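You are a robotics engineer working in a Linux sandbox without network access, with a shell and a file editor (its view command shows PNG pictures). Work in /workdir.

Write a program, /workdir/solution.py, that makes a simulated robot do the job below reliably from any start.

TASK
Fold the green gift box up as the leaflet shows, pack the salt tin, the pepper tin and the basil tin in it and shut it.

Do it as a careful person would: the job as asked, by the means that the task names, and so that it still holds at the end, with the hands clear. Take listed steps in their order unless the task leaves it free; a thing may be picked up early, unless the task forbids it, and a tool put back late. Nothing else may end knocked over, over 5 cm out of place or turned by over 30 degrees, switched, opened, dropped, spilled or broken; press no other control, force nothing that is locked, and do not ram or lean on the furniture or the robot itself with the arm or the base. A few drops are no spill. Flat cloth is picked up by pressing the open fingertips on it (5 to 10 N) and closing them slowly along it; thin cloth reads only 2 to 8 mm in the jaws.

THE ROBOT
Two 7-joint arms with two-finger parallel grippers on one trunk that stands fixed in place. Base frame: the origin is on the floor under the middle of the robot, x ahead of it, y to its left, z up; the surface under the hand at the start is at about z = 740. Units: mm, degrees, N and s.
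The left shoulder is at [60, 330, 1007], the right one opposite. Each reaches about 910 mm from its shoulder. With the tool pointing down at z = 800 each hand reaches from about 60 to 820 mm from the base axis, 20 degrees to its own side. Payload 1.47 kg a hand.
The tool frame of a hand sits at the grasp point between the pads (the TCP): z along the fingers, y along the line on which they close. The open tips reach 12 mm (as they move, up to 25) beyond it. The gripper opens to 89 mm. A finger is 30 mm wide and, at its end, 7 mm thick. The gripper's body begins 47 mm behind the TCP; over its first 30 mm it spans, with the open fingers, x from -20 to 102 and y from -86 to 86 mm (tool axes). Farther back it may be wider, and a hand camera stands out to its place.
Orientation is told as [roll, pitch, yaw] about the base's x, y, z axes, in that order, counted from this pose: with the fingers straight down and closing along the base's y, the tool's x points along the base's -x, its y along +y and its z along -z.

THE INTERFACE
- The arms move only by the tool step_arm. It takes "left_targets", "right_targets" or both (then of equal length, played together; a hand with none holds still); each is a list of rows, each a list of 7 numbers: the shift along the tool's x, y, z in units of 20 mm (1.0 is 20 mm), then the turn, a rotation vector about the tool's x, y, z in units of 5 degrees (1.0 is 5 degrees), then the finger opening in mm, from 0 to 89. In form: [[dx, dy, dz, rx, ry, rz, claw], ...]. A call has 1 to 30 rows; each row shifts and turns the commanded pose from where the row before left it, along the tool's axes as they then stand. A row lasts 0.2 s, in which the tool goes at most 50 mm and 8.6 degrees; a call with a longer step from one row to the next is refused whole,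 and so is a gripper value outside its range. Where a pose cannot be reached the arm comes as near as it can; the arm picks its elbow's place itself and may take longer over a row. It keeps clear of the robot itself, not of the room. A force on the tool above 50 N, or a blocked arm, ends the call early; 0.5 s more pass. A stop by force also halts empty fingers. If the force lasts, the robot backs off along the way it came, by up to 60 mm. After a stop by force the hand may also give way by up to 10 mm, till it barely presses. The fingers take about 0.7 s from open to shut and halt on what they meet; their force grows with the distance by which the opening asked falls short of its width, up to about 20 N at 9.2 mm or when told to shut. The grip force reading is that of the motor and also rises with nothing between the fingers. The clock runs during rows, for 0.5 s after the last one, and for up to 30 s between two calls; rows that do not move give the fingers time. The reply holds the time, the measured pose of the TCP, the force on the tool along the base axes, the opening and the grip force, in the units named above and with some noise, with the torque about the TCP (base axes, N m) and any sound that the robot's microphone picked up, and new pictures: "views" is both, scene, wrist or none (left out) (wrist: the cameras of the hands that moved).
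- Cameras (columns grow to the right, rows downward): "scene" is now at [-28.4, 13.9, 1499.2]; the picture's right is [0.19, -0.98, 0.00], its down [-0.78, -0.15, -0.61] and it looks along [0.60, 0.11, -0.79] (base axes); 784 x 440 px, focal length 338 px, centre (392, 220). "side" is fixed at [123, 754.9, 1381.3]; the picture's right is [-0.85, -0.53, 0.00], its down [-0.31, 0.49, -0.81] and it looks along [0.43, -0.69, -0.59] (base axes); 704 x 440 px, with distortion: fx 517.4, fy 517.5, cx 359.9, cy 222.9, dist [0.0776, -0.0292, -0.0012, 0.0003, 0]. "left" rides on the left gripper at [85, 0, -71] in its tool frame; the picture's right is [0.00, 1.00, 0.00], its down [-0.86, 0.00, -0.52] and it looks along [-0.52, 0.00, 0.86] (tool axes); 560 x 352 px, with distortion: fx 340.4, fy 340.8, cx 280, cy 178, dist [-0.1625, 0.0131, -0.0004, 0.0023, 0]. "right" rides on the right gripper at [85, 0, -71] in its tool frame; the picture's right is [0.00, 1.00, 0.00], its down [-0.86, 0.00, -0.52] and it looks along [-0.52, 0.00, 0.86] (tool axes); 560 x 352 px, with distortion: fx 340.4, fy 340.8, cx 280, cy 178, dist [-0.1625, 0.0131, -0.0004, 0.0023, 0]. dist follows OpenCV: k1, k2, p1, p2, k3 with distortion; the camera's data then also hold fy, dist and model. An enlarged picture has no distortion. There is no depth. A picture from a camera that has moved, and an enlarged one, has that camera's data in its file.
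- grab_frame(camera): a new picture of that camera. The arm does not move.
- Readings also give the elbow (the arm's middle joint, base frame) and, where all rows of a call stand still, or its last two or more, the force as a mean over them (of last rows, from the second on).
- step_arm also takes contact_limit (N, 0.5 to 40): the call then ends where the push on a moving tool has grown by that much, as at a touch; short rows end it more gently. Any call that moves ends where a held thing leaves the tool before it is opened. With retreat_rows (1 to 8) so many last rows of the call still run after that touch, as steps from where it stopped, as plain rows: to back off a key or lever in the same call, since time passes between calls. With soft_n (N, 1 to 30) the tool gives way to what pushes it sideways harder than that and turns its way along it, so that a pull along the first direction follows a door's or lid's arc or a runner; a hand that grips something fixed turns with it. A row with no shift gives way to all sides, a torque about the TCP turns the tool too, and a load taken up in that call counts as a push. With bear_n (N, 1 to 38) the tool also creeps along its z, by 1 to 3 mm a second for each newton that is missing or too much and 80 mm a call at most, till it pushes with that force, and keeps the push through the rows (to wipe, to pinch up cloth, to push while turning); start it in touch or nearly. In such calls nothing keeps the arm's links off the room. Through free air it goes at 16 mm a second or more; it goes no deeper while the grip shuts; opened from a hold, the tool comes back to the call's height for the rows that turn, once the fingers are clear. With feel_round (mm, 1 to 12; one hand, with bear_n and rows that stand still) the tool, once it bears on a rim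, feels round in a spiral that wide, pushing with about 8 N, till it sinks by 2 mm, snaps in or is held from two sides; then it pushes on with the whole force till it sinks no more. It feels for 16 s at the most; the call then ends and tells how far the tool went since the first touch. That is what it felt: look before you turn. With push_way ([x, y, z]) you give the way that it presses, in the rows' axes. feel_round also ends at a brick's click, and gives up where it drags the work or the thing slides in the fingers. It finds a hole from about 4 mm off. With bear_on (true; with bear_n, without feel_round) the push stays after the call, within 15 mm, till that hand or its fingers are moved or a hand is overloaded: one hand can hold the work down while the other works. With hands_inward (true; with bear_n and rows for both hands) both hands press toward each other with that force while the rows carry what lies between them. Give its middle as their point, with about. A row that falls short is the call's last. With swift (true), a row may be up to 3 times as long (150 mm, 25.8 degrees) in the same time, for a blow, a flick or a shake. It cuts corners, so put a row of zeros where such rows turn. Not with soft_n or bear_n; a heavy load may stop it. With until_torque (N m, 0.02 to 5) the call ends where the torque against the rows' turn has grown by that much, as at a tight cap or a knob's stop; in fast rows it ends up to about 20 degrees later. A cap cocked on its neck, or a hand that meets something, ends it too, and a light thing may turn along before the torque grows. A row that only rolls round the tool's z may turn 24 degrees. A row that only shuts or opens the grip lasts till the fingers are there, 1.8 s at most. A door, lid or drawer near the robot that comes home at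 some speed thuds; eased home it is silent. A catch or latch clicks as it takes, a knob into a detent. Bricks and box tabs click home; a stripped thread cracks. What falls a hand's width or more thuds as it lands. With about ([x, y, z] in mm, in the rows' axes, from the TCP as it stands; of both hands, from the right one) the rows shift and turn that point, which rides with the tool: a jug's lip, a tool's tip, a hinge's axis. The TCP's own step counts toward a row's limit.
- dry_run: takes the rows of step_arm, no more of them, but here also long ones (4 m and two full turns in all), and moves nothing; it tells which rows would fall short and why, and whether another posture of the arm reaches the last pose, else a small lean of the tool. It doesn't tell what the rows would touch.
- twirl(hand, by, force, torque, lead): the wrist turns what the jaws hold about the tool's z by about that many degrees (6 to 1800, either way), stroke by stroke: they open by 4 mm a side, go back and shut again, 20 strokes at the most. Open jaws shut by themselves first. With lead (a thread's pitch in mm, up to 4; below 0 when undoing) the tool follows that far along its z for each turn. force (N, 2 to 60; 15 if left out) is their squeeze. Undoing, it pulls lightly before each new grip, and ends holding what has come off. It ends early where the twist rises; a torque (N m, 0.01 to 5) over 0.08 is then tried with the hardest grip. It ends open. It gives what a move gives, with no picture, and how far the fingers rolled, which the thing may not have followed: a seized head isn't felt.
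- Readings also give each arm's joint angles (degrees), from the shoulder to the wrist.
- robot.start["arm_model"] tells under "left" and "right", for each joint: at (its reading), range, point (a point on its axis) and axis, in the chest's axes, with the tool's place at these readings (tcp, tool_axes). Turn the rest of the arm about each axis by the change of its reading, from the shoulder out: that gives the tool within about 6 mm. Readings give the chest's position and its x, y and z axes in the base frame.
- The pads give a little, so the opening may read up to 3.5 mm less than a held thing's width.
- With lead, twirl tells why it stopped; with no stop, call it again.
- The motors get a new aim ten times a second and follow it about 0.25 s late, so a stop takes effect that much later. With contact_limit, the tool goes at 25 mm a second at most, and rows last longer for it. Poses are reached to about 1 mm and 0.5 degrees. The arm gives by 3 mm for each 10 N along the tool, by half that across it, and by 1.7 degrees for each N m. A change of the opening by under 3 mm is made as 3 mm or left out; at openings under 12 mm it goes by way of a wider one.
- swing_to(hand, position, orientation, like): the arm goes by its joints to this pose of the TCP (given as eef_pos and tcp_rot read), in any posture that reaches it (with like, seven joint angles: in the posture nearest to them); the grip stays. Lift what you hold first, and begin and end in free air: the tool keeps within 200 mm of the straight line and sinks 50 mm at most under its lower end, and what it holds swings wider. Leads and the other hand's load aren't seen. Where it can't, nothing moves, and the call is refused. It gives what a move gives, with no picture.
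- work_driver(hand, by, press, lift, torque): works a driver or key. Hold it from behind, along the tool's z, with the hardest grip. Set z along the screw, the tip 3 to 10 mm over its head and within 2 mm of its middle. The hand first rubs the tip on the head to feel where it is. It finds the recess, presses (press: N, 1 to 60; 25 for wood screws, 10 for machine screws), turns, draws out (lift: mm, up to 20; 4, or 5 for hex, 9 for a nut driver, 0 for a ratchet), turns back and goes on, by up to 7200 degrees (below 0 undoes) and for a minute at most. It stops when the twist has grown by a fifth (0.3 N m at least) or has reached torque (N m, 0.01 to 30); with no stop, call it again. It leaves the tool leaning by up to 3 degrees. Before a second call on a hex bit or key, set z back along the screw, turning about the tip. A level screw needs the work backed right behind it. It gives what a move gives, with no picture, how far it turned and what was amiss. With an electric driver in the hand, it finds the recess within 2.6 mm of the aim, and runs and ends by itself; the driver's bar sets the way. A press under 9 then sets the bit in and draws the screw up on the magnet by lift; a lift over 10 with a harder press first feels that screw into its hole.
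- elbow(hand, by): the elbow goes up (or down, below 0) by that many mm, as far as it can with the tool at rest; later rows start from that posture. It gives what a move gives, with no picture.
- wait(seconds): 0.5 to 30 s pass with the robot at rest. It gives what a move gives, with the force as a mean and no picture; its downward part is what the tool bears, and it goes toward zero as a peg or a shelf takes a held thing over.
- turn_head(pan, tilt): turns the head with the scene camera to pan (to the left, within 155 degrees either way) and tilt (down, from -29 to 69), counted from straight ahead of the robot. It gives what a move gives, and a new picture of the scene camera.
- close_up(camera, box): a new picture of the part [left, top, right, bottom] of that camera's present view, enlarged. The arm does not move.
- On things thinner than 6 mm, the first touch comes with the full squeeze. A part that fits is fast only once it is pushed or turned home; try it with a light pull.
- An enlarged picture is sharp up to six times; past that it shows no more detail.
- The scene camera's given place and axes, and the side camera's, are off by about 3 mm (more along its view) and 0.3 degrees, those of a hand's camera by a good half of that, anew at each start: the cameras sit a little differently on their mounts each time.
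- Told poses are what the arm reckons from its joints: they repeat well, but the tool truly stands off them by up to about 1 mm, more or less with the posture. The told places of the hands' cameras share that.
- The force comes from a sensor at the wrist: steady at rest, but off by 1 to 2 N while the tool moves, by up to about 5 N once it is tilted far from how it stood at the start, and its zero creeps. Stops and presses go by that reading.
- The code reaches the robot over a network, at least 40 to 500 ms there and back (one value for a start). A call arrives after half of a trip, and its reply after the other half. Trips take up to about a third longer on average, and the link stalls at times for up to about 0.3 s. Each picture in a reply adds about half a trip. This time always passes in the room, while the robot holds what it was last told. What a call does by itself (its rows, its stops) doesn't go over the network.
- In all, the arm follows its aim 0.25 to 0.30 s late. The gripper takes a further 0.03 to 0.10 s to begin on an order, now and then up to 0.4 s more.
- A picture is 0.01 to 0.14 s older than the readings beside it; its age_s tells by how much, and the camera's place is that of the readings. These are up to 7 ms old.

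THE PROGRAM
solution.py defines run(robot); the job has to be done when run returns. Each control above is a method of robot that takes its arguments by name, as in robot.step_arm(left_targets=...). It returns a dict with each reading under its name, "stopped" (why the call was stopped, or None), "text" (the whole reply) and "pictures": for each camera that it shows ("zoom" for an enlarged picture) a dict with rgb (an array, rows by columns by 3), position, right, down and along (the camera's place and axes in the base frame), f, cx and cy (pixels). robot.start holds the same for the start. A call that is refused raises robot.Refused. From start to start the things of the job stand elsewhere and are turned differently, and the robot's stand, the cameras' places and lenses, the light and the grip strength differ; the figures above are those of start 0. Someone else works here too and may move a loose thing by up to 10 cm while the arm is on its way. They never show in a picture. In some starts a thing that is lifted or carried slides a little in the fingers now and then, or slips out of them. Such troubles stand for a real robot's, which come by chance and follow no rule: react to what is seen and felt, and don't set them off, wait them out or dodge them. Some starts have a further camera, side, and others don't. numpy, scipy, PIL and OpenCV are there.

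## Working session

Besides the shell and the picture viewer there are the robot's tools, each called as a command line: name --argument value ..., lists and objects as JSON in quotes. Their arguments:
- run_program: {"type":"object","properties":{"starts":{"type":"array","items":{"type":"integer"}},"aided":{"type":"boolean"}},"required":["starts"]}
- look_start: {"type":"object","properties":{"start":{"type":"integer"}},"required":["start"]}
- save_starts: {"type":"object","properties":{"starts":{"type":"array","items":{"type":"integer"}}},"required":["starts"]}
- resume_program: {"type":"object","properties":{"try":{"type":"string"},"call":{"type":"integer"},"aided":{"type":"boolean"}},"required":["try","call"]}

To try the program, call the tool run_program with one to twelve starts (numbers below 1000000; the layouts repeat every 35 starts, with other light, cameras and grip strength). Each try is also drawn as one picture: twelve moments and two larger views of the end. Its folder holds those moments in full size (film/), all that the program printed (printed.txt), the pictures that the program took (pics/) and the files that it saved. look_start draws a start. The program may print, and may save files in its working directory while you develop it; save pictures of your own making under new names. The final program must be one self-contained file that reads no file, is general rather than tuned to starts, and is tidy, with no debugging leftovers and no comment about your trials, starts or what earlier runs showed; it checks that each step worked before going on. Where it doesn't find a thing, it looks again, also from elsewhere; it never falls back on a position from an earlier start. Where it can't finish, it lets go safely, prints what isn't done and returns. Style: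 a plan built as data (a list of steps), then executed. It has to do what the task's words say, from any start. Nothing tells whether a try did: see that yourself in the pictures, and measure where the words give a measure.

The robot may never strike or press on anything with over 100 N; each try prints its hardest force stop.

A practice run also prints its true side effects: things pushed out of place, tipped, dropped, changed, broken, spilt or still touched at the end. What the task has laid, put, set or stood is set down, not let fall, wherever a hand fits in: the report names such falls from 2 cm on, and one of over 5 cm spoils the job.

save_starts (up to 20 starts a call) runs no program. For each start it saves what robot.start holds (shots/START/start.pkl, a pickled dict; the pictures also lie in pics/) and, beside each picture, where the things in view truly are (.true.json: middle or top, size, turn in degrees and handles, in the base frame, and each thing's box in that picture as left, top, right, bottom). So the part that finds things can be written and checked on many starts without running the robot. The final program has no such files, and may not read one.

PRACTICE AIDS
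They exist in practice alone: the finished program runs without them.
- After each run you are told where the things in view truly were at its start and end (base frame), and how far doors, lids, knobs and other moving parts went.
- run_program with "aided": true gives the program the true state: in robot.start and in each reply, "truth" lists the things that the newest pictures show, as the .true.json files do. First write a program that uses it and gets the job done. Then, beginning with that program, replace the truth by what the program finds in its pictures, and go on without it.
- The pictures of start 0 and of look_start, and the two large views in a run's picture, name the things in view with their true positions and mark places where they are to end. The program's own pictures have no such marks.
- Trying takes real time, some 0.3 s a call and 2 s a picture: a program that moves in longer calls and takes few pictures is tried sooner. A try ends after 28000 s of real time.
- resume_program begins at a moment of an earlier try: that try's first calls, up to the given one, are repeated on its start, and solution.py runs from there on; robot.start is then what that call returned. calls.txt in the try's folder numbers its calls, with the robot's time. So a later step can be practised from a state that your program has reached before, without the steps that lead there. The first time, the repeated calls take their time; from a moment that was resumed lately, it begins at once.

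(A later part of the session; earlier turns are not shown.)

View /tmp/m.png

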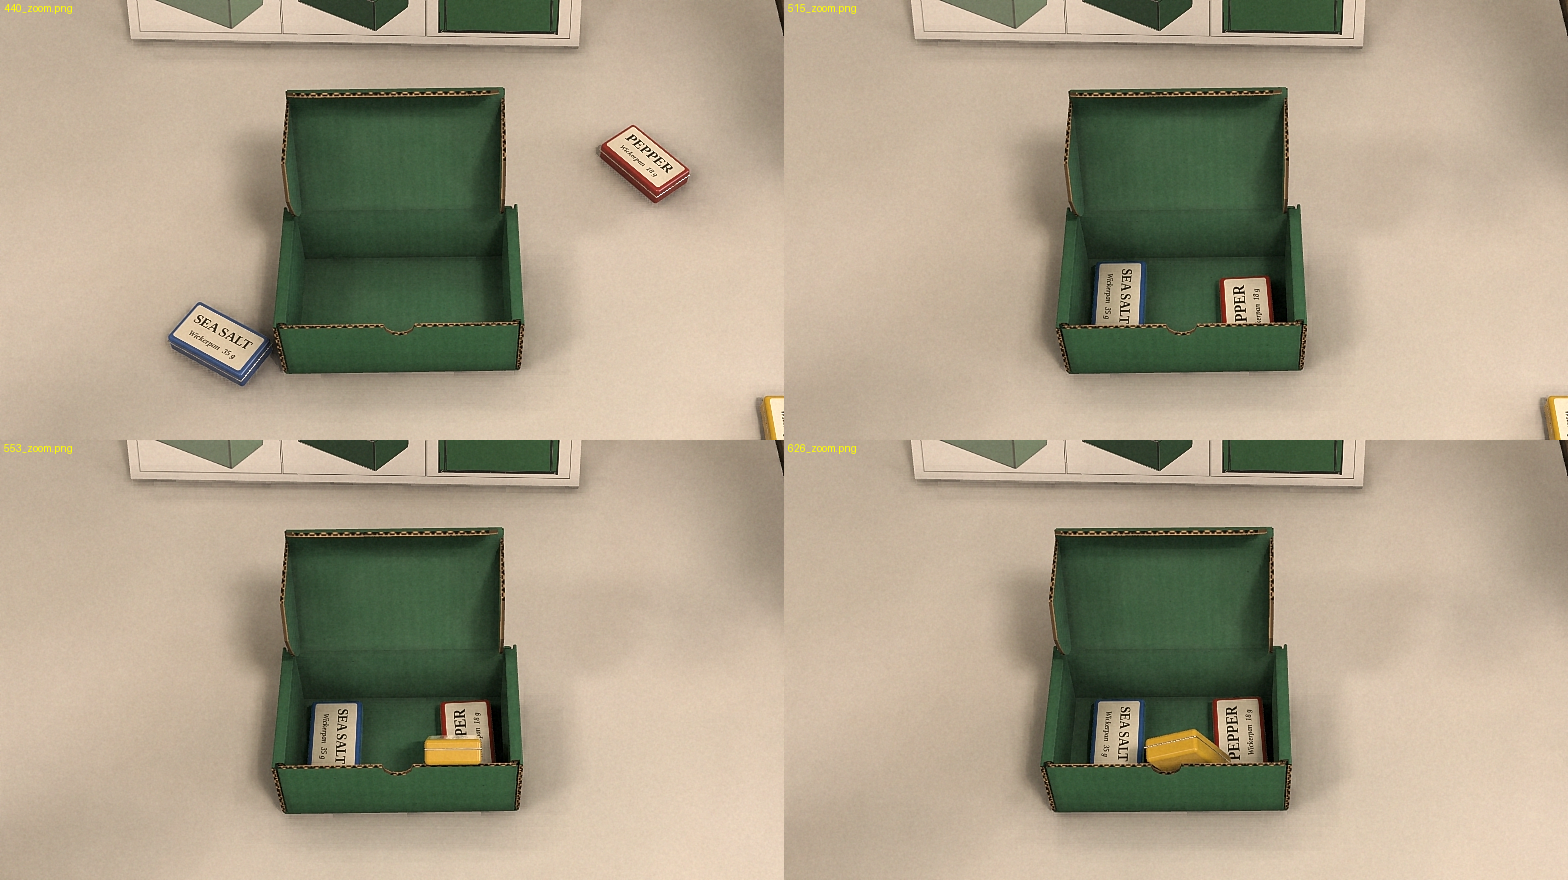

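```bash
cd /workdir; wc -l src/*; cat src/a_geom.py src/b_sight.py
```

```text
  175 src/a_geom.py
  246 src/b_sight.py
  252 src/c_arms.py
  140 src/d_job.py
  195 src/e_table.py
  302 src/f_fold.py
  201 src/g_lid.py
  106 src/h_plan.py
 1617 total
"""Folds the green gift box as its leaflet shows, packs the three tins in it and shuts it.

Units are mm, degrees and N. The box frame has its origin under the middle of the box's
floor: u runs to the right, v toward the lid and z up. Creased card springs back to about
0.6 of the angle it was bent to, so every flap is bent well past its place.
"""
import contextlib
import itertools
import re
from collections import namedtuple

import cv2
import numpy as np
from scipy.spatial.transform import Rotation

TABLE_Z = 740.0
CARD = 2.6
LEFT, RIGHT = "left", "right"
HANDS = (LEFT, RIGHT)
SIGN = {LEFT: -1, RIGHT: 1}
OTHER = {LEFT: RIGHT, RIGHT: LEFT}
X, Y, Z = np.eye(3)
TOOL_DOWN = np.diag([-1.0, 1.0, -1.0])


class Trouble(Exception):
    """A move or a look did not go as planned."""


# ---------------------------------------------------------------- geometry

def vec(*values):
    return np.array(values, float)


def sin(angle):
    return np.sin(np.radians(angle))


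def cos(angle):
    return np.cos(np.radians(angle))


def tan(angle):
    return np.tan(np.radians(angle))


def norm(vector):
    return float(np.linalg.norm(vector))


def apart(place, other):
    return norm(place.origin - other.origin)


def wrap(angle, period=360):
    return (angle + period / 2) % period - period / 2


def span(start, end, step):
    """Values from start to end, both included, at most step apart."""
    return np.linspace(start, end, int(np.ceil(abs(end - start) / step)) + 1)


def turn_about(axis, angle):
    return cv2.Rodrigues(np.asarray(axis, float) * np.radians(angle) / norm(axis))[0]


def from_rpy(roll, pitch, yaw):
    return Rotation.from_euler("xyz", [roll, pitch, yaw], degrees=True).as_matrix() @ TOOL_DOWN


def to_rpy(axes):
    return Rotation.from_matrix(axes @ TOOL_DOWN).as_euler("xyz", degrees=True).tolist()


def tool_axes(along, camera_side):
    """Tool axes with the fingers along a direction and the hand's camera toward another."""
    z = along / norm(along)
    x = camera_side - z * (camera_side @ z)
    x = x / norm(x)
    return np.c_[x, np.cross(z, x), z]


def tip_reach(gap):
    """How far the fingertips stand beyond the TCP at an opening."""
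    return float(np.interp(gap, [0, 10, 20, 40, 60, 75, 89], [24.6, 25.2, 25.3, 24.2, 21.3, 17.6, 12.3]))


class Place(namedtuple("Place", "x y yaw")):
    """Where a thing lies on the table. The box at yaw 0 has its front wall toward the robot."""

    @property
    def origin(self):
        return vec(self.x, self.y, TABLE_Z)

    @property
    def axes(self):
        return turn_about(Z, self.yaw - 90)

    def points(self, local):
        return self.origin + np.asarray(local, float) @ self.axes.T

    def local(self, points):
        return (np.asarray(points, float) - self.origin) @ self.axes


# ---------------------------------------------------------------- the blank and the tins

Panel = namedtuple("Panel", "parent hinge axis outline")


def blank_panels():
    """The panels of the flat blank, parents first; each turns inward about its hinge."""
    def whole(half):
        return half + [(-u, v) for u, v in half[::-1]]

    panels = {
        "floor": (None, (0, 0), (1, 0), whole([(88.3, -54), (88.3, 54)])),
        "front": ("floor", (0, -54), (-1, 0), whole([(4, -107.5), (10, -116.5), (85, -116.5), (85, -54)])),
        "back": ("floor", (0, 54), (1, 0), whole([(85, 54), (85, 117)])),
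        "lid": ("back", (0, 117), (1, 0), whole([(77, 117), (77, 222)])),
        "tuck": ("lid", (0, 222), (1, 0), whole([(72, 222), (72, 258), (66, 272), (52, 278)])),
    }
    ear = [(85, 56.5), (134.5, 56.5), (134.5, 98.5), (109, 112.5), (85, 114)]
    wing = [(77, 120), (88, 122), (100, 129), (112, 140), (130, 164), (130, 196), (77, 215)]
    for side, sign in SIGN.items():
        for name, parent, hinge, outline in (
                ("front ear", "front", 85, [(u, -v) for u, v in ear]),
                ("back ear", "back", 85, ear),
                ("outer", "floor", 88.3, [(88.3, -55), (151.3, -55), (151.3, 55), (88.3, 55)]),
                ("top", f"{side} outer", 151.3, [(151.3, -55), (158.2, -55), (158.2, 55), (151.3, 55)]),
                ("inner", f"{side} top", 158.2, [(158.2, -51), (219.5, -48), (219.5, 48), (158.2, 51)]),
                ("wing", "lid", 77, wing)):
            panels[f"{side} {name}"] = (parent, (sign * hinge, 0), (0, -sign),
                                        [(sign * u, v) for u, v in outline])
    result = {}
    for name, (parent, hinge, axis, outline) in panels.items():
        corners = np.c_[np.array(outline, float), np.full(len(outline), CARD / 2)]
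        if np.cross(corners, np.roll(corners, -1, 0))[:, 2].sum() < 0:
            corners = corners[::-1]
        result[name] = Panel(parent, vec(*hinge, CARD / 2), vec(*axis, 0), corners)
    return result


def cut_edges(name):
    """Which edges of a panel are cut, and so show the brown core, rather than creased."""
    outline = PANELS[name].outline
    middles = (outline + np.roll(outline, -1, 0)) / 2
    cut = np.ones(len(outline), bool)
    for other, panel in PANELS.items():
        if other == name or panel.parent == name:
            cut &= np.linalg.norm(np.cross(middles - panel.hinge, panel.axis), axis=1) > 0.5
    return cut


def panel_frames(place, angles):
    """The turn and shift that take each panel from the flat blank to the base frame."""
    frames = {}
    for name, panel in PANELS.items():
        turn, shift = frames.get(panel.parent, (place.axes, place.origin))
        if angles.get(name):
            fold = turn_about(panel.axis, angles[name])
            turn, shift = turn @ fold, shift + turn @ (panel.hinge - fold @ panel.hinge)
        frames[name] = turn, shift
    return frames


PANELS = blank_panels()
CUT = {name: cut_edges(name) for name in PANELS}
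BLANK_RIM = np.vstack([np.linspace(a, b, int(norm(b - a) / 12) + 2) for panel in PANELS.values()
                       for a, b in zip(panel.outline, np.roll(panel.outline, -1, 0))])
TINS = ("salt", "pepper", "basil")
TIN_SIZE = vec(40, 70, 18)
TIN_CORNERS = np.array([(u, v, z) for u in (-.5, .5) for v in (-.5, .5) for z in (0, 1)]) * TIN_SIZE


# ---------------------------------------------------------------- sight

def ramp(values, low, high):
    return np.clip((values - low) / (high - low), 0, 1)


class View:
    """A picture with its camera, its colours balanced so that the table is white."""

    def __init__(self, picture, shift=(0, 0, 0), turn=np.eye(3)):
        self.position = np.array(picture["position"], float) + shift
        self.axes = turn @ np.c_[picture["right"], picture["down"], picture["along"]]
        self.focal = vec(picture["f"], picture.get("fy", picture["f"]))
        self.centre = vec(picture["cx"], picture["cy"])
        self.bend = picture.get("dist", (0, 0))[:2]
        rgb = cv2.GaussianBlur(picture["rgb"].astype(np.float32), (0, 0), 0.8) + 4
        pixels = rgb[::4, ::4].reshape(-1, 3)
        low, high = np.percentile(pixels[:, 2], (70, 90))
        pixels = pixels[(pixels[:, 2] >= low) & (pixels[:, 2] <= high)]
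        self.rgb = rgb / np.median(pixels, 0)
        self.size = rgb.shape[1::-1]

    def project(self, points):
        local = (points - self.position) @ self.axes
        flat = local[..., :2] / np.maximum(local[..., 2:], 1)
        r2 = np.minimum((flat ** 2).sum(-1, keepdims=True), 2)
        return flat * (1 + self.bend[0] * r2 + self.bend[1] * r2 ** 2) * self.focal + self.centre

    def from_above(self, image, xs, ys, z=TABLE_Z):
        """The image laid on a level plane: rows follow xs and columns ys."""
        grid = np.stack(np.meshgrid(xs, ys, [z], indexing="ij"), -1)[:, :, 0]
        return cv2.remap(image, (self.project(grid) - 0.5).astype(np.float32), None, cv2.INTER_LINEAR)

    def polygon(self, points):
        return np.round((self.project(points) - 0.5) * 16).astype(np.int32)

    def green(self):
        r, g, b = cv2.split(self.rgb)
        return ramp(1 - r / g, 0.07, 0.22) * ramp(b / g, 0.2, 0.35) * (1 - ramp(b / g, 0.97, 1.05))

    def brown(self):
        r, g, b = cv2.split(self.rgb)
        return ramp(1 - b / r, 0.12, 0.28) * ramp(r / g, 0.9, 1.05)

    def dark(self):
        return 1 - ramp(self.rgb.max(2), 0.2, 0.35)

    def tin_colour(self, tin):
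        r, g, b = cv2.split(self.rgb)
        if tin == "salt":
            return ramp(b / np.maximum(r / 1.1, g), 1.12, 1.35) * ramp(b / r, 1.15, 1.4) * ramp(b, 0.15, 0.25)
        if tin == "pepper":
            return ramp(r / np.maximum(g, b), 1.2, 1.6) * ramp(b / g, 0.68, 0.85) * ramp(r, 0.1, 0.18)
        return ramp(g / b, 1.35, 1.8) * ramp(r / g, 0.95, 1.05) * ramp(g, 0.12, 0.2)


def climb(score, values, moves, rounds, passes=4):
    """Coordinate search. A move is a direction in the values; a round is (step, reach in steps)."""
    values = np.array(values, float)
    best = score(values)
    for step, reach in rounds:
        for _ in range(passes):
            before = best
            for move in moves:
                start = values
                for k in (*range(-reach, 0), *range(1, reach + 1)):
                    tried = start + move * step * k
                    result = score(tried)
                    if result > best:
                        best, values = result, tried
            if best == before:
                break
    return values, best


class BoxMatch:
    """Scores a drawing of the box against the green faces and brown cut edges in a picture."""

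    def __init__(self, view, ignored=()):
        self.view = view
        green, brown, dark = view.green(), view.brown(), view.dark()
        self.green = green
        face = np.maximum(2 * green - 1, np.maximum(brown, dark) - 1).astype(np.float32)
        for outline in ignored:
            cv2.fillPoly(face, [view.polygon(outline)], 0, shift=4)
        self.face = cv2.GaussianBlur(face, (0, 0), 1.5)
        self.edge = (self.face + 6 * cv2.GaussianBlur(brown, (0, 0), 1.5) - 0.5).astype(np.float32)

    def draw(self, place, angles):
        view, canvas, layers = self.view, np.zeros(self.green.shape, np.uint8), []
        for name, (turn, shift) in panel_frames(place, angles).items():
            corners = PANELS[name].outline @ turn.T + shift
            depth = np.inf if name == "floor" else norm(corners.mean(0) - view.position)
            layers.append((depth, name, corners, turn[:, 2]))
        for _, name, corners, normal in sorted(layers, key=lambda layer: -layer[0]):
            sight = view.position - corners
            half = normal * np.copysign(CARD / 2, sight[0] @ normal)
            near, far = view.polygon(np.array([corners + half, corners - half]))
            facing = (np.cross(np.roll(corners, -1, 0) - corners, normal) * sight).sum(1) > 0
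            cv2.fillPoly(canvas, [near], 1, shift=4)
            for i in np.flatnonzero(facing):
                j = (i + 1) % len(near)
                cv2.fillConvexPoly(canvas, np.array([near[i], near[j], far[j], far[i]]),
                                   2 if CUT[name][i] else 1, shift=4)
        return canvas

    def score(self, place, angles):
        canvas = self.draw(place, angles)
        return float(np.vdot(self.face, canvas == 1) + np.vdot(self.edge, canvas == 2))

    def agreement(self, place, angles):
        """How much greener the picture is just inside the drawing's outline than just outside it."""
        body = (self.draw(place, angles) > 0).astype(np.uint8)
        size = np.sqrt(body.sum())
        depth = (cv2.distanceTransform(body, cv2.DIST_L2, 3) - cv2.distanceTransform(1 - body, cv2.DIST_L2, 3))
        inside, outside = ((sign * depth > 0.015 * size) & (sign * depth < 0.06 * size) for sign in (1, -1))
        if size < 40 or not outside.any():
            return 0.0
        return float(self.green[inside].mean() - self.green[outside].mean())


def fit_box(match, place, angles, free):
    """Refines the box's place, and the angles named in free within their (low, high) limits."""
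    names = list(free)
    low, high = np.array([free[name] for name in names]).reshape(-1, 2).T

    def score(values):
        if (values[3:] < low).any() or (values[3:] > high).any():
            return -np.inf
        return match.score(Place(*values[:3]), {**angles, **dict(zip(names, values[3:]))})

    unit = np.eye(3 + len(names))
    slides, folds = [unit[0], unit[1], unit[2] * 0.5], list(unit[3:] * 1.5)
    chained = [folds[i] - folds[names.index(PANELS[name].parent)] for i, name in enumerate(names)
               if PANELS[name].parent in names and PANELS[name].axis[0]]
    sways = [unit[0] + folds[names.index("lid")] / 2] if "lid" in names else []
    values = [*place, *np.clip([angles[name] for name in names], low, high)]
    values, _ = climb(score, values, slides, ((4, 3), (1.5, 2)))
    values, _ = climb(score, values, folds + chained, ((2, 60),), passes=2)
    values, _ = climb(score, values, sways, ((2, 6),), passes=1)
    values, _ = climb(score, values, slides + folds + chained + sways, ((1.5, 3), (0.6, 2), (0.25, 1)))
    return Place(*values[:3]), {**angles, **dict(zip(names, values[3:]))}


def search_box(view, table, angles):
    """Finds the box's outline anywhere on the table, at any yaw."""
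    xs, ys = np.arange(-150, 1250, 5.0), np.arange(-900, 900, 5.0)
    seen = view.from_above(2 * view.green() - 1, xs, ys).astype(np.float32)
    seen[xs > table.front + 600] = 0
    best, middle = (-np.inf, None), vec(table.front + 200, 0, TABLE_Z)
    for yaw in range(-180, 180, 4):
        pattern = np.zeros((141, 141), np.float32)
        for name, (turn, shift) in panel_frames(Place(*middle[:2], yaw), angles).items():
            rays = PANELS[name].outline @ turn.T + shift - view.position
            shadow = view.position + rays * (TABLE_Z - view.position[2]) / rays[:, 2:] - middle
            cv2.fillPoly(pattern, [np.round(shadow[:, 1::-1] / 5 + 70).astype(np.int32)], 1)
        _, score, _, (column, row) = cv2.minMaxLoc(cv2.matchTemplate(seen, pattern, cv2.TM_CCORR))
        if score > best[0]:
            best = score, Place(xs[row + 70], ys[column + 70], yaw)
    return best[1]


class Table(namedtuple("Table", "front left right")):
    """The table's edges, and the places on it where the box is worked on."""

    @property
    def work(self):
        return Place(490, (self.left + self.right) / 4, 0)

    @property
    def flat(self):
        """Where the flat lid stays well short of the leaflet."""
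        return self.work._replace(x=min(self.work.x, self.front + 150))

    @property
    def edge(self):
        """Where the front wall juts out, so that a finger gets under it."""
        return self.work._replace(x=self.front + 81)


def find_table(view):
    """The front and side edges of the white table, which stands square to the robot."""
    xs, ys = np.arange(200, 700, 1.0), np.arange(-620, 620, 2.0)
    blue = np.log(view.from_above(view.rgb[..., 2].copy(), xs, ys) + 0.02)
    blue = np.ma.masked_where(view.from_above(view.green(), xs, ys) > 0.3, blue)
    along = np.ma.median(blue[:, abs(ys) < 270], 1).filled(0)
    rise = int(np.argmax((along[16:] - along[:-16])[:280])) + 8
    top = np.median(along[rise + 25:rise + 45])
    front = xs[rise + 25 - np.argmax(along[rise + 25::-1] < top - 0.1)]
    across = np.ma.median(blue[(xs > front + 15) & (xs < front + 200)], 0).filled(0)
    fall, middles = across[:-8] - across[8:], ys[4:-4]
    left = middles[np.argmax(np.where(middles > 200, fall, -9))]
    right = middles[np.argmin(np.where(middles < -200, fall, 9))]
    return Table(front, left, right)


def find_drawings(view, table):
    """The outlines of the leaflet's green drawings, where the head sees them on the table's plane."""
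    xs, ys = table.front + np.arange(450, 900, 2.0), np.arange(-450, 450, 2.0)
    green = cv2.dilate(np.uint8(view.from_above(view.green(), xs, ys) > 0.3), np.ones((3, 3)))
    contours, _ = cv2.findContours(green, cv2.RETR_EXTERNAL, cv2.CHAIN_APPROX_SIMPLE)
    return [np.array([(xs[row], ys[column], TABLE_Z) for column, row in contour[:, 0]]) for contour in contours]


def spot_tin(view, tin, region, floor=0.0):
    """Roughly where a tin's colour is strongest within a region (x0, x1, y0, y1), or None."""
    xs, ys = np.arange(region[0], region[1], 2.0), np.arange(region[2], region[3], 2.0)
    seen = view.from_above(view.tin_colour(tin), xs, ys, TABLE_Z + floor + TIN_SIZE[2] / 2)
    weight = cv2.GaussianBlur(seen, (0, 0), 12, borderType=cv2.BORDER_CONSTANT)
    row, column = np.unravel_index(np.argmax(weight), weight.shape)
    return Place(xs[row], ys[column], 0) if weight[row, column] > (0.005 if floor else 0.02) else None


def fit_tin(view, tin, near, floor=0.0):
    """The place of a tin that lies flat near a spot, found by its coloured rim and sides, or None."""
    colour = view.tin_colour(tin).astype(np.float32)
    evidence = colour - np.float32(0.25) * (view.rgb.min(2) > 0.45)
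    corners, label = TIN_CORNERS + Z * floor, TIN_CORNERS[[1, 3, 7, 5]] * (0.8, 0.88, 1) + Z * floor

    def drawing(values):
        place, canvas = Place(*values), np.zeros(colour.shape, np.uint8)
        cv2.fillConvexPoly(canvas, cv2.convexHull(view.polygon(place.points(corners))), 1, shift=4)
        cv2.fillConvexPoly(canvas, view.polygon(place.points(label)), 2, shift=4)
        return canvas

    def score(values):
        canvas = drawing(values)
        return float(np.vdot(evidence, canvas == 1) + 0.3 * np.vdot(colour, canvas == 2))

    def on_top(image, reach):
        offsets = np.arange(-reach, reach + 1.0)
        return view.from_above(image, near.x + offsets, near.y + offsets, TABLE_Z + floor + TIN_SIZE[2])

    def slid(yaw):
        pattern = on_top(np.float32(drawing((near.x, near.y, yaw)) == 1), 65)
        _, best, _, (column, row) = cv2.minMaxLoc(cv2.matchTemplate(on_top(evidence, 100), pattern, cv2.TM_CCORR))
        return best, (near.x + row - 35, near.y + column - 35, yaw)

    values, _ = climb(score, max(map(slid, range(0, 180, 5)))[1], np.diag([1, 1, 2.0]), ((1.5, 2), (0.5, 2)))
    whole = drawing(values)
    shown = whole * (view.green() < 0.5)
    if (shown > 0).sum() > 0.4 * (whole > 0).sum() and colour[shown == 1].mean() > (0.1 if floor else 0.3):
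        return Place(*values)
    return None
```

```bash
cd /workdir; cat src/c_arms.py src/d_job.py
```

```text
# ---------------------------------------------------------------- arms

ONE_CARD, DOUBLE_WALL, ONE_TIN = (1.2, 6), (6, 14), (35, 45)


class Pose(namedtuple("Pose", "point axes gap")):
    """A place of the TCP, the tool's axes and the finger opening."""

    def moved(self, offset):
        return self._replace(point=self.point + offset)

    def backed(self, distance):
        return self.moved(-self.axes[:, 2] * distance)

    def opened(self, gap):
        return self._replace(gap=gap)


def tip_pose(tip, axes, gap=0):
    """The pose that has the middle between the fingertips at a point."""
    return Pose(tip - axes[:, 2] * tip_reach(gap), axes, gap)


def from_shoulder(hand, point):
    return vec(point[0] - 60, point[1] + SIGN[hand] * 330, 0)


def table_pose(hand, point, axes, gap):
    """Fingers with their lowest corner at a point's height, leant in where it is far to reach."""
    outward = from_shoulder(hand, point)
    axes = turn_about(np.cross(outward, Z), np.clip((norm(outward) - 680) / 6, 0, 14)) @ axes
    return tip_pose(point + Z * (abs(axes[2, :2]) @ (16, gap / 2 + 6.5)), axes, gap)


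class Arms:
    """Moves the hands through poses given in the base frame."""

    REST_JOINTS = [-75.0, 45.0, 85.0, 130.0, -45.0, 65.0, -90.0]

    def __init__(self, robot):
        self.robot = robot
        self.reading = dict(robot.start)
        self.clicks = 0
        self.opening = dict.fromkeys(HANDS, 30)
        self.aim = {hand: self.measured(hand, min(self.gap(hand), 89)) for hand in HANDS}

    def call(self, control, **arguments):
        try:
            reply = getattr(self.robot, control)(**arguments)
        except self.robot.Refused as refusal:
            raise Trouble(f"{control} was refused: {refusal}") from None
        self.reading.update(reply)
        self.clicks += reply["text"].count("click")
        return reply

    def gap(self, hand):
        return max(float(self.reading[f"{hand}_finger_gap"]), 0.0)

    def force(self, hand):
        return vec(*self.reading[f"{hand}_wrist_force"])

    def measured(self, hand, gap):
        """Where the hand is, less what the arm gives under its load."""
        axes = from_rpy(*self.reading[f"{hand}_tcp_rot"])
        give = axes @ (axes.T @ self.force(hand) * (0.15, 0.15, 0.3))
        return Pose(vec(*self.reading[f"{hand}_eef_pos"]) - give, axes, gap)

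    def path(self, hand, poses, step=40):
        """The poses with rows of at most step mm and 8 degrees between them."""
        rows, last = [], self.aim[hand]
        for pose in poses:
            shift = pose.point - last.point
            turn = Rotation.from_matrix(last.axes.T @ pose.axes).as_rotvec()
            count = max(1, int(np.ceil(max(norm(shift) / step, np.degrees(norm(turn)) / 8))))
            rows += [Pose(last.point + shift * t, last.axes @ Rotation.from_rotvec(turn * t).as_matrix(), pose.gap)
                     for t in np.arange(1, count + 1) / count]
            last = pose
        return rows

    def targets(self, hand, poses):
        rows, last = [], self.aim[hand]
        for pose in poses:
            shift = last.axes.T @ (pose.point - last.point)
            turn = Rotation.from_matrix(last.axes.T @ pose.axes).as_rotvec(degrees=True)
            rows.append([float(value) for value in (*shift / 20, *turn / 5, np.clip(pose.gap, 0, 89))])
            last = pose
        return rows

    def play(self, poses, step=40, loose=False, **options):
        """Moves hands together, each through its list of poses; tells whether a touch ended it.

        A call that falls a little short of a row is taken up again, a few times at most.
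        """
        for _ in range(6):
            paths = {hand: self.path(hand, way, step) for hand, way in poses.items()}
            length = max(map(len, paths.values()))
            paths = {hand: path + path[-1:] * (length - len(path)) for hand, path in paths.items()}
            rows = {f"{hand}_targets": self.targets(hand, path[:30]) for hand, path in paths.items()}
            reply = self.call("step_arm", **rows, **options)
            stop = reply["stopped"] or ""
            short = re.search(r"\(row (\d+):.*short by ([\d.]+) mm and ([\d.]+)", reply["text"])
            ended = re.search(r"row (\d+)", stop) or short
            done = int(ended[1]) if ended else min(length, 30)
            for hand, path in paths.items():
                last = path[done - 1]
                self.aim[hand] = self.measured(hand, last.gap) if ended or "bear_n" in options else last
            if "as much as was asked" in stop:
                return True
            if stop and "held thing" not in stop:
                raise Trouble(stop)
            if done == length and not stop:
                if not short or max(float(short[2]), float(short[3])) < 8:
                    return False
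                break
            poses = {hand: path[done - bool(stop):] for hand, path in paths.items()}
        if not loose:
            raise Trouble("a pose is out of reach")
        return False

    def move(self, hand, *poses, **options):
        return self.play({hand: poses}, **options)

    def shift(self, hand, offset, **options):
        return self.move(hand, self.aim[hand].moved(offset), **options)

    def grip(self, hand, gap):
        self.move(hand, *[self.aim[hand].opened(gap)] * 3)

    def check_hold(self, hand, thickness):
        if not thickness[0] <= self.gap(hand) <= thickness[1]:
            raise Trouble(f"the {hand} hand has no proper hold")

    def slide_on(self, hand, pose, thickness=ONE_CARD):
        """Slides the open fingers over something as far as a pose, and shuts them on it."""
        self.opening[hand] = self.aim[hand].gap
        if self.move(hand, pose.opened(self.opening[hand]), step=20, contact_limit=6):
            raise Trouble(f"the {hand} hand met something on its way")
        self.grip(hand, pose.gap)
        self.wait(0.5)
        self.check_hold(hand, thickness)

    def take(self, hand, pose, gap, run_in, height, thickness=ONE_CARD):
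        self.approach(hand, pose.backed(run_in).opened(gap), height)
        self.slide_on(hand, pose, thickness)

    def release(self, hand, gap, run_out):
        self.grip(hand, gap)
        self.move(hand, self.aim[hand].backed(run_out), loose=True)

    def touch_down(self, hand, pose, limit, slow_from=8):
        """Lowers the hand to a little below a pose, slowly at the end; tells whether it touched."""
        return self.move(hand, *[pose.moved(Z * height) for height in span(slow_from, -7, 1.7)], contact_limit=limit)

    def hold_down(self, hand, pose, force, height):
        self.approach(hand, pose.moved(Z * 15), height)
        if not self.touch_down(hand, pose, 3):
            raise Trouble(f"the {hand} hand found nothing to hold down")
        self.press(hand, force, bear_on=True)

    def bend(self, hand, pose_at, start, top, end, dwell=8):
        """Takes a flap along its arc to top, lets the crease set, and follows it as it springs back."""
        try:
            self.move(hand, *map(pose_at, span(start, top, 8)), step=12)
            self.wait(dwell)
        finally:
            reached = min(span(end, top, 2), key=lambda angle: norm(pose_at(angle).point - self.aim[hand].point))
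            self.move(hand, *map(pose_at, span(reached, end, 10)), step=15)

    def downward(self, hand):
        return (self.aim[hand].axes.T @ -Z).tolist()

    def press(self, hand, force, gap=0, rows=2, **options):
        self.move(hand, *[self.aim[hand].opened(gap)] * rows, bear_n=force, push_way=self.downward(hand), **options)

    def wait(self, seconds):
        self.call("wait", seconds=seconds)

    def lift(self, hand, height):
        rise = TABLE_Z + height - self.aim[hand].point[2]
        if rise > 1:
            self.shift(hand, Z * rise, loose=True)

    def approach(self, hand, pose, height):
        """Goes to a pose from above, travelling at least height over the table."""
        self.lift(hand, height)
        if pose.point[2] < TABLE_Z + height:
            self.move(hand, pose.moved(Z * (TABLE_Z + height - pose.point[2])), loose=True)
        self.move(hand, pose)

    def set_elbow(self, hand, height):
        rise = TABLE_Z + height - self.reading[f"{hand}_elbow"][2]
        if abs(rise) > 20:
            self.call("elbow", hand=hand, by=float(rise))

    def reaches(self, hand, *poses):
        reply = self.call("dry_run", **{f"{hand}_targets": self.targets(hand, poses)})
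        return "fall short" not in reply["text"]

    def rest(self, *hands):
        """Takes the hands up and out of the head's view, each arm in its home posture."""
        for hand in hands:
            pose = Pose(vec(440, -SIGN[hand] * 340, TABLE_Z + 280), from_rpy(0, 0, -SIGN[hand] * 50),
                        self.aim[hand].gap)
            if norm(pose.point - self.aim[hand].point) > 1:
                self.lift(hand, 280)
                self.move(hand, pose, loose=True)
                for _ in range(3):
                    with contextlib.suppress(Trouble):
                        self.call("swing_to", hand=hand, position=pose.point.tolist(),
                                  orientation=to_rpy(pose.axes), like=self.REST_JOINTS)
                        self.aim[hand] = pose
                        break


Stance = namedtuple("Stance", "origin axes")


def rolled(place, hand, angle, pivot):
    """The box rolled about a line that runs along v, pivot mm out on a hand's side."""
    turn = turn_about(place.axes @ Y, SIGN[hand] * angle)
    point = place.points((SIGN[hand] * pivot, 0, 0))
    return Stance(point + turn @ (place.origin - point), turn @ place.axes)


class Side:
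    """The box frame as one hand uses it, mirrored so that u grows toward that hand's side."""

    def __init__(self, hand, box):
        self.origin, self.axes = box.origin, box.axes * (SIGN[hand], 1, 1)

    def way(self, u, v, z):
        return self.axes @ vec(u, v, z)

    def tool(self, along, camera_side):
        return tool_axes(self.axes @ along, self.axes @ camera_side)

    def lean(self, turn=0, out=0, back=0):
        """Fingers down with the camera toward the robot, turned inward, then leant out and back."""
        along = -vec(tan(out), tan(back), 1)
        axis = np.cross(-Z, along) / norm(along)
        tilt = turn_about(axis, np.degrees(np.arcsin(norm(axis)))) if norm(axis) > 1e-6 else np.eye(3)
        return self.tool(along, tilt @ vec(-sin(turn), -cos(turn), 0))

    def pose(self, tip, axes, gap=0, facing=None):
        """The fingertips' middle at tip, or their corner that stands out toward facing."""
        point = self.origin + self.axes @ np.asarray(tip, float)
        if facing is not None:
            corner = np.clip(8 * axes.T @ self.way(*facing), -1, 1)
            point = point - axes @ (corner * (15.5, gap / 2 + 6, 0))
        return tip_pose(point, axes, gap)


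# ---------------------------------------------------------------- what is known of the job

def angle_limits(name):
    return {"lid": (-45, 100), "tuck": (-10, 90)}.get(name, (-10, 115))


class Job:
    """The arms, and the state of the table, the box and the tins as last seen."""

    def __init__(self, robot):
        self.arms = Arms(robot)
        self.head = None
        self.head_error = np.zeros(3), np.eye(3)
        self.calibrated = False
        self.drawings = []
        self.table = self.place = None
        self.angles = dict.fromkeys(PANELS, 0.0)
        self.loose = set()
        self.overbend = {}
        self.latched = set()
        self.tins = {}
        self.packed = set()

    def side(self, hand):
        return Side(hand, self.place)

    def head_view(self, points):
        """An enlarged picture from the head that takes in the points."""
        pixels = self.head.project(np.asarray(points, float))
        low, high = np.maximum(pixels.min(0), 0), np.minimum(pixels.max(0), self.head.size)
        reply = self.arms.call("close_up", camera="scene", box=[int(edge) for edge in (*low, *high)])
        return View(reply["pictures"]["zoom"], *self.head_error)

    def hand_view(self, hand):
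        self.arms.wait(0.5)
        return View(self.arms.call("grab_frame", camera=hand)["pictures"][hand])

    def table_view(self):
        front, left, right = self.table
        return self.head_view([(x, y, TABLE_Z) for x in (front - 70, front + 560) for y in (left + 30, right - 30)])

    def box_view(self, place):
        frames = panel_frames(place, self.angles)
        corners = np.vstack([PANELS[name].outline @ turn.T + shift for name, (turn, shift) in frames.items()])
        return self.head_view(np.vstack([corners + (50, 50, 40), corners - (50, 50, 0)]))

    def other_views(self):
        """Pictures of the table from the hands' cameras, for what the head does not see."""
        for x, y, hand in itertools.product((330, 560), (60, 300), HANDS):
            self.arms.move(hand, Pose(vec(x, -SIGN[hand] * y, TABLE_Z + 300), from_rpy(0, 0, -SIGN[hand] * 10), 89))
            view = self.hand_view(hand)
            self.arms.rest(hand)
            yield view

    def sightings(self):
        """Views of the box, each with a rough place: where it was, then wherever it turns up."""
        if self.place:
            yield self.box_view(self.place), self.place
        for _ in range(2):
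            place = search_box(self.table_view(), self.table, self.angles)
            yield self.box_view(place), place
        for view in self.other_views():
            yield view, search_box(view, self.table, self.angles)

    def look(self, moved=()):
        """Measures the box's place and the creases just moved; other loose ones may have crept."""
        self.loose |= set(moved)
        free = {name: angle_limits(name) if name in moved else (angle - 12, angle + 12)
                for name, angle in self.angles.items() if name in self.loose}
        for view, rough in self.sightings():
            match = BoxMatch(view, self.drawings)
            place, angles = fit_box(match, rough, self.angles, free)
            if match.agreement(place, angles) > 0.6 and apart(place, rough) < 40:
                self.place, self.angles = place, angles
                return
        raise Trouble("the box is not seen as expected")

    def find_tins(self, tins):
        """Finds tins on the table; those that are hidden are sought with the hands' cameras."""
        region = (self.table.front - 10, self.table.front + 520, self.table.right - 10, self.table.left + 10)
        view = self.table_view()
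        for tin in tins:
            place = spot_tin(view, tin, region)
            if place:
                around = place.points(TIN_CORNERS * (4, 2.3, 1))
                place = fit_tin(self.head_view(around), tin, place)
            self.tins[tin] = place or self.seek_tin(tin, region)

    def seek_tin(self, tin, region):
        for view in self.other_views():
            place = spot_tin(view, tin, region)
            place = place and fit_tin(view, tin, place)
            if place:
                return place
        raise Trouble(f"the {tin} tin is nowhere on the table")

    def top_angle(self, name, first, goal):
        """How far to bend a crease: a set angle at first, then more by what it fell short."""
        if name in self.overbend and self.angles[name] > 0.7 * goal:
            first = self.overbend[name] + (goal - self.angles[name]) / 0.6
        self.overbend[name] = min(first, 168)
        return self.overbend[name]


def survey(job):
    arms = job.arms
    arms.rest(*HANDS)
    job.head = View(arms.call("turn_head", pan=0, tilt=54)["pictures"]["scene"])
    job.table = find_table(job.head_view([(x, y, TABLE_Z) for x in (210, 840) for y in (-550, 550)]))
    job.look()
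    job.find_tins(TINS)


def calibrate(job):
    """Takes the head camera's mounting error out.

    Each hand's camera sees the flat blank from two opposite sides, which cancels its own
    error; the head camera is then shifted and turned till it agrees with their mean.
    """
    arms, seen = job.arms, []
    for hand in HANDS:
        for yaws in ((0,), (90, 180)):
            for yaw in yaws:
                axes = from_rpy(0, 0, -SIGN[hand] * yaw)
                arms.move(hand, Pose(job.place.points((0, 25, 225)) + axes[:, 0] * 70, axes, 0), loose=True)
            seen.append(fit_box(BoxMatch(job.hand_view(hand)), job.place, job.angles, {})[0])
        arms.rest(hand)
    job.look()
    true = Place(*np.mean(seen, 0))
    if np.ptp(seen, axis=0).max() > 16 or apart(true, job.place) > 22:
        raise Trouble("the cameras disagree about the blank")
    turn = turn_about(Z, true.yaw - job.place.yaw)
    shift = true.origin + turn @ (job.head.position - job.place.origin) - job.head.position
    error = true.origin - job.place.origin
    job.table = Table(*(job.table + error[[0, 1, 1]]))
    job.head_error, job.place, job.calibrated = (shift, turn), true, True
    behind = [(job.table.front + x, y, TABLE_Z) for x in (450, 900) for y in (-450, 450)]
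    job.drawings = find_drawings(job.head_view(behind), job.table)
```

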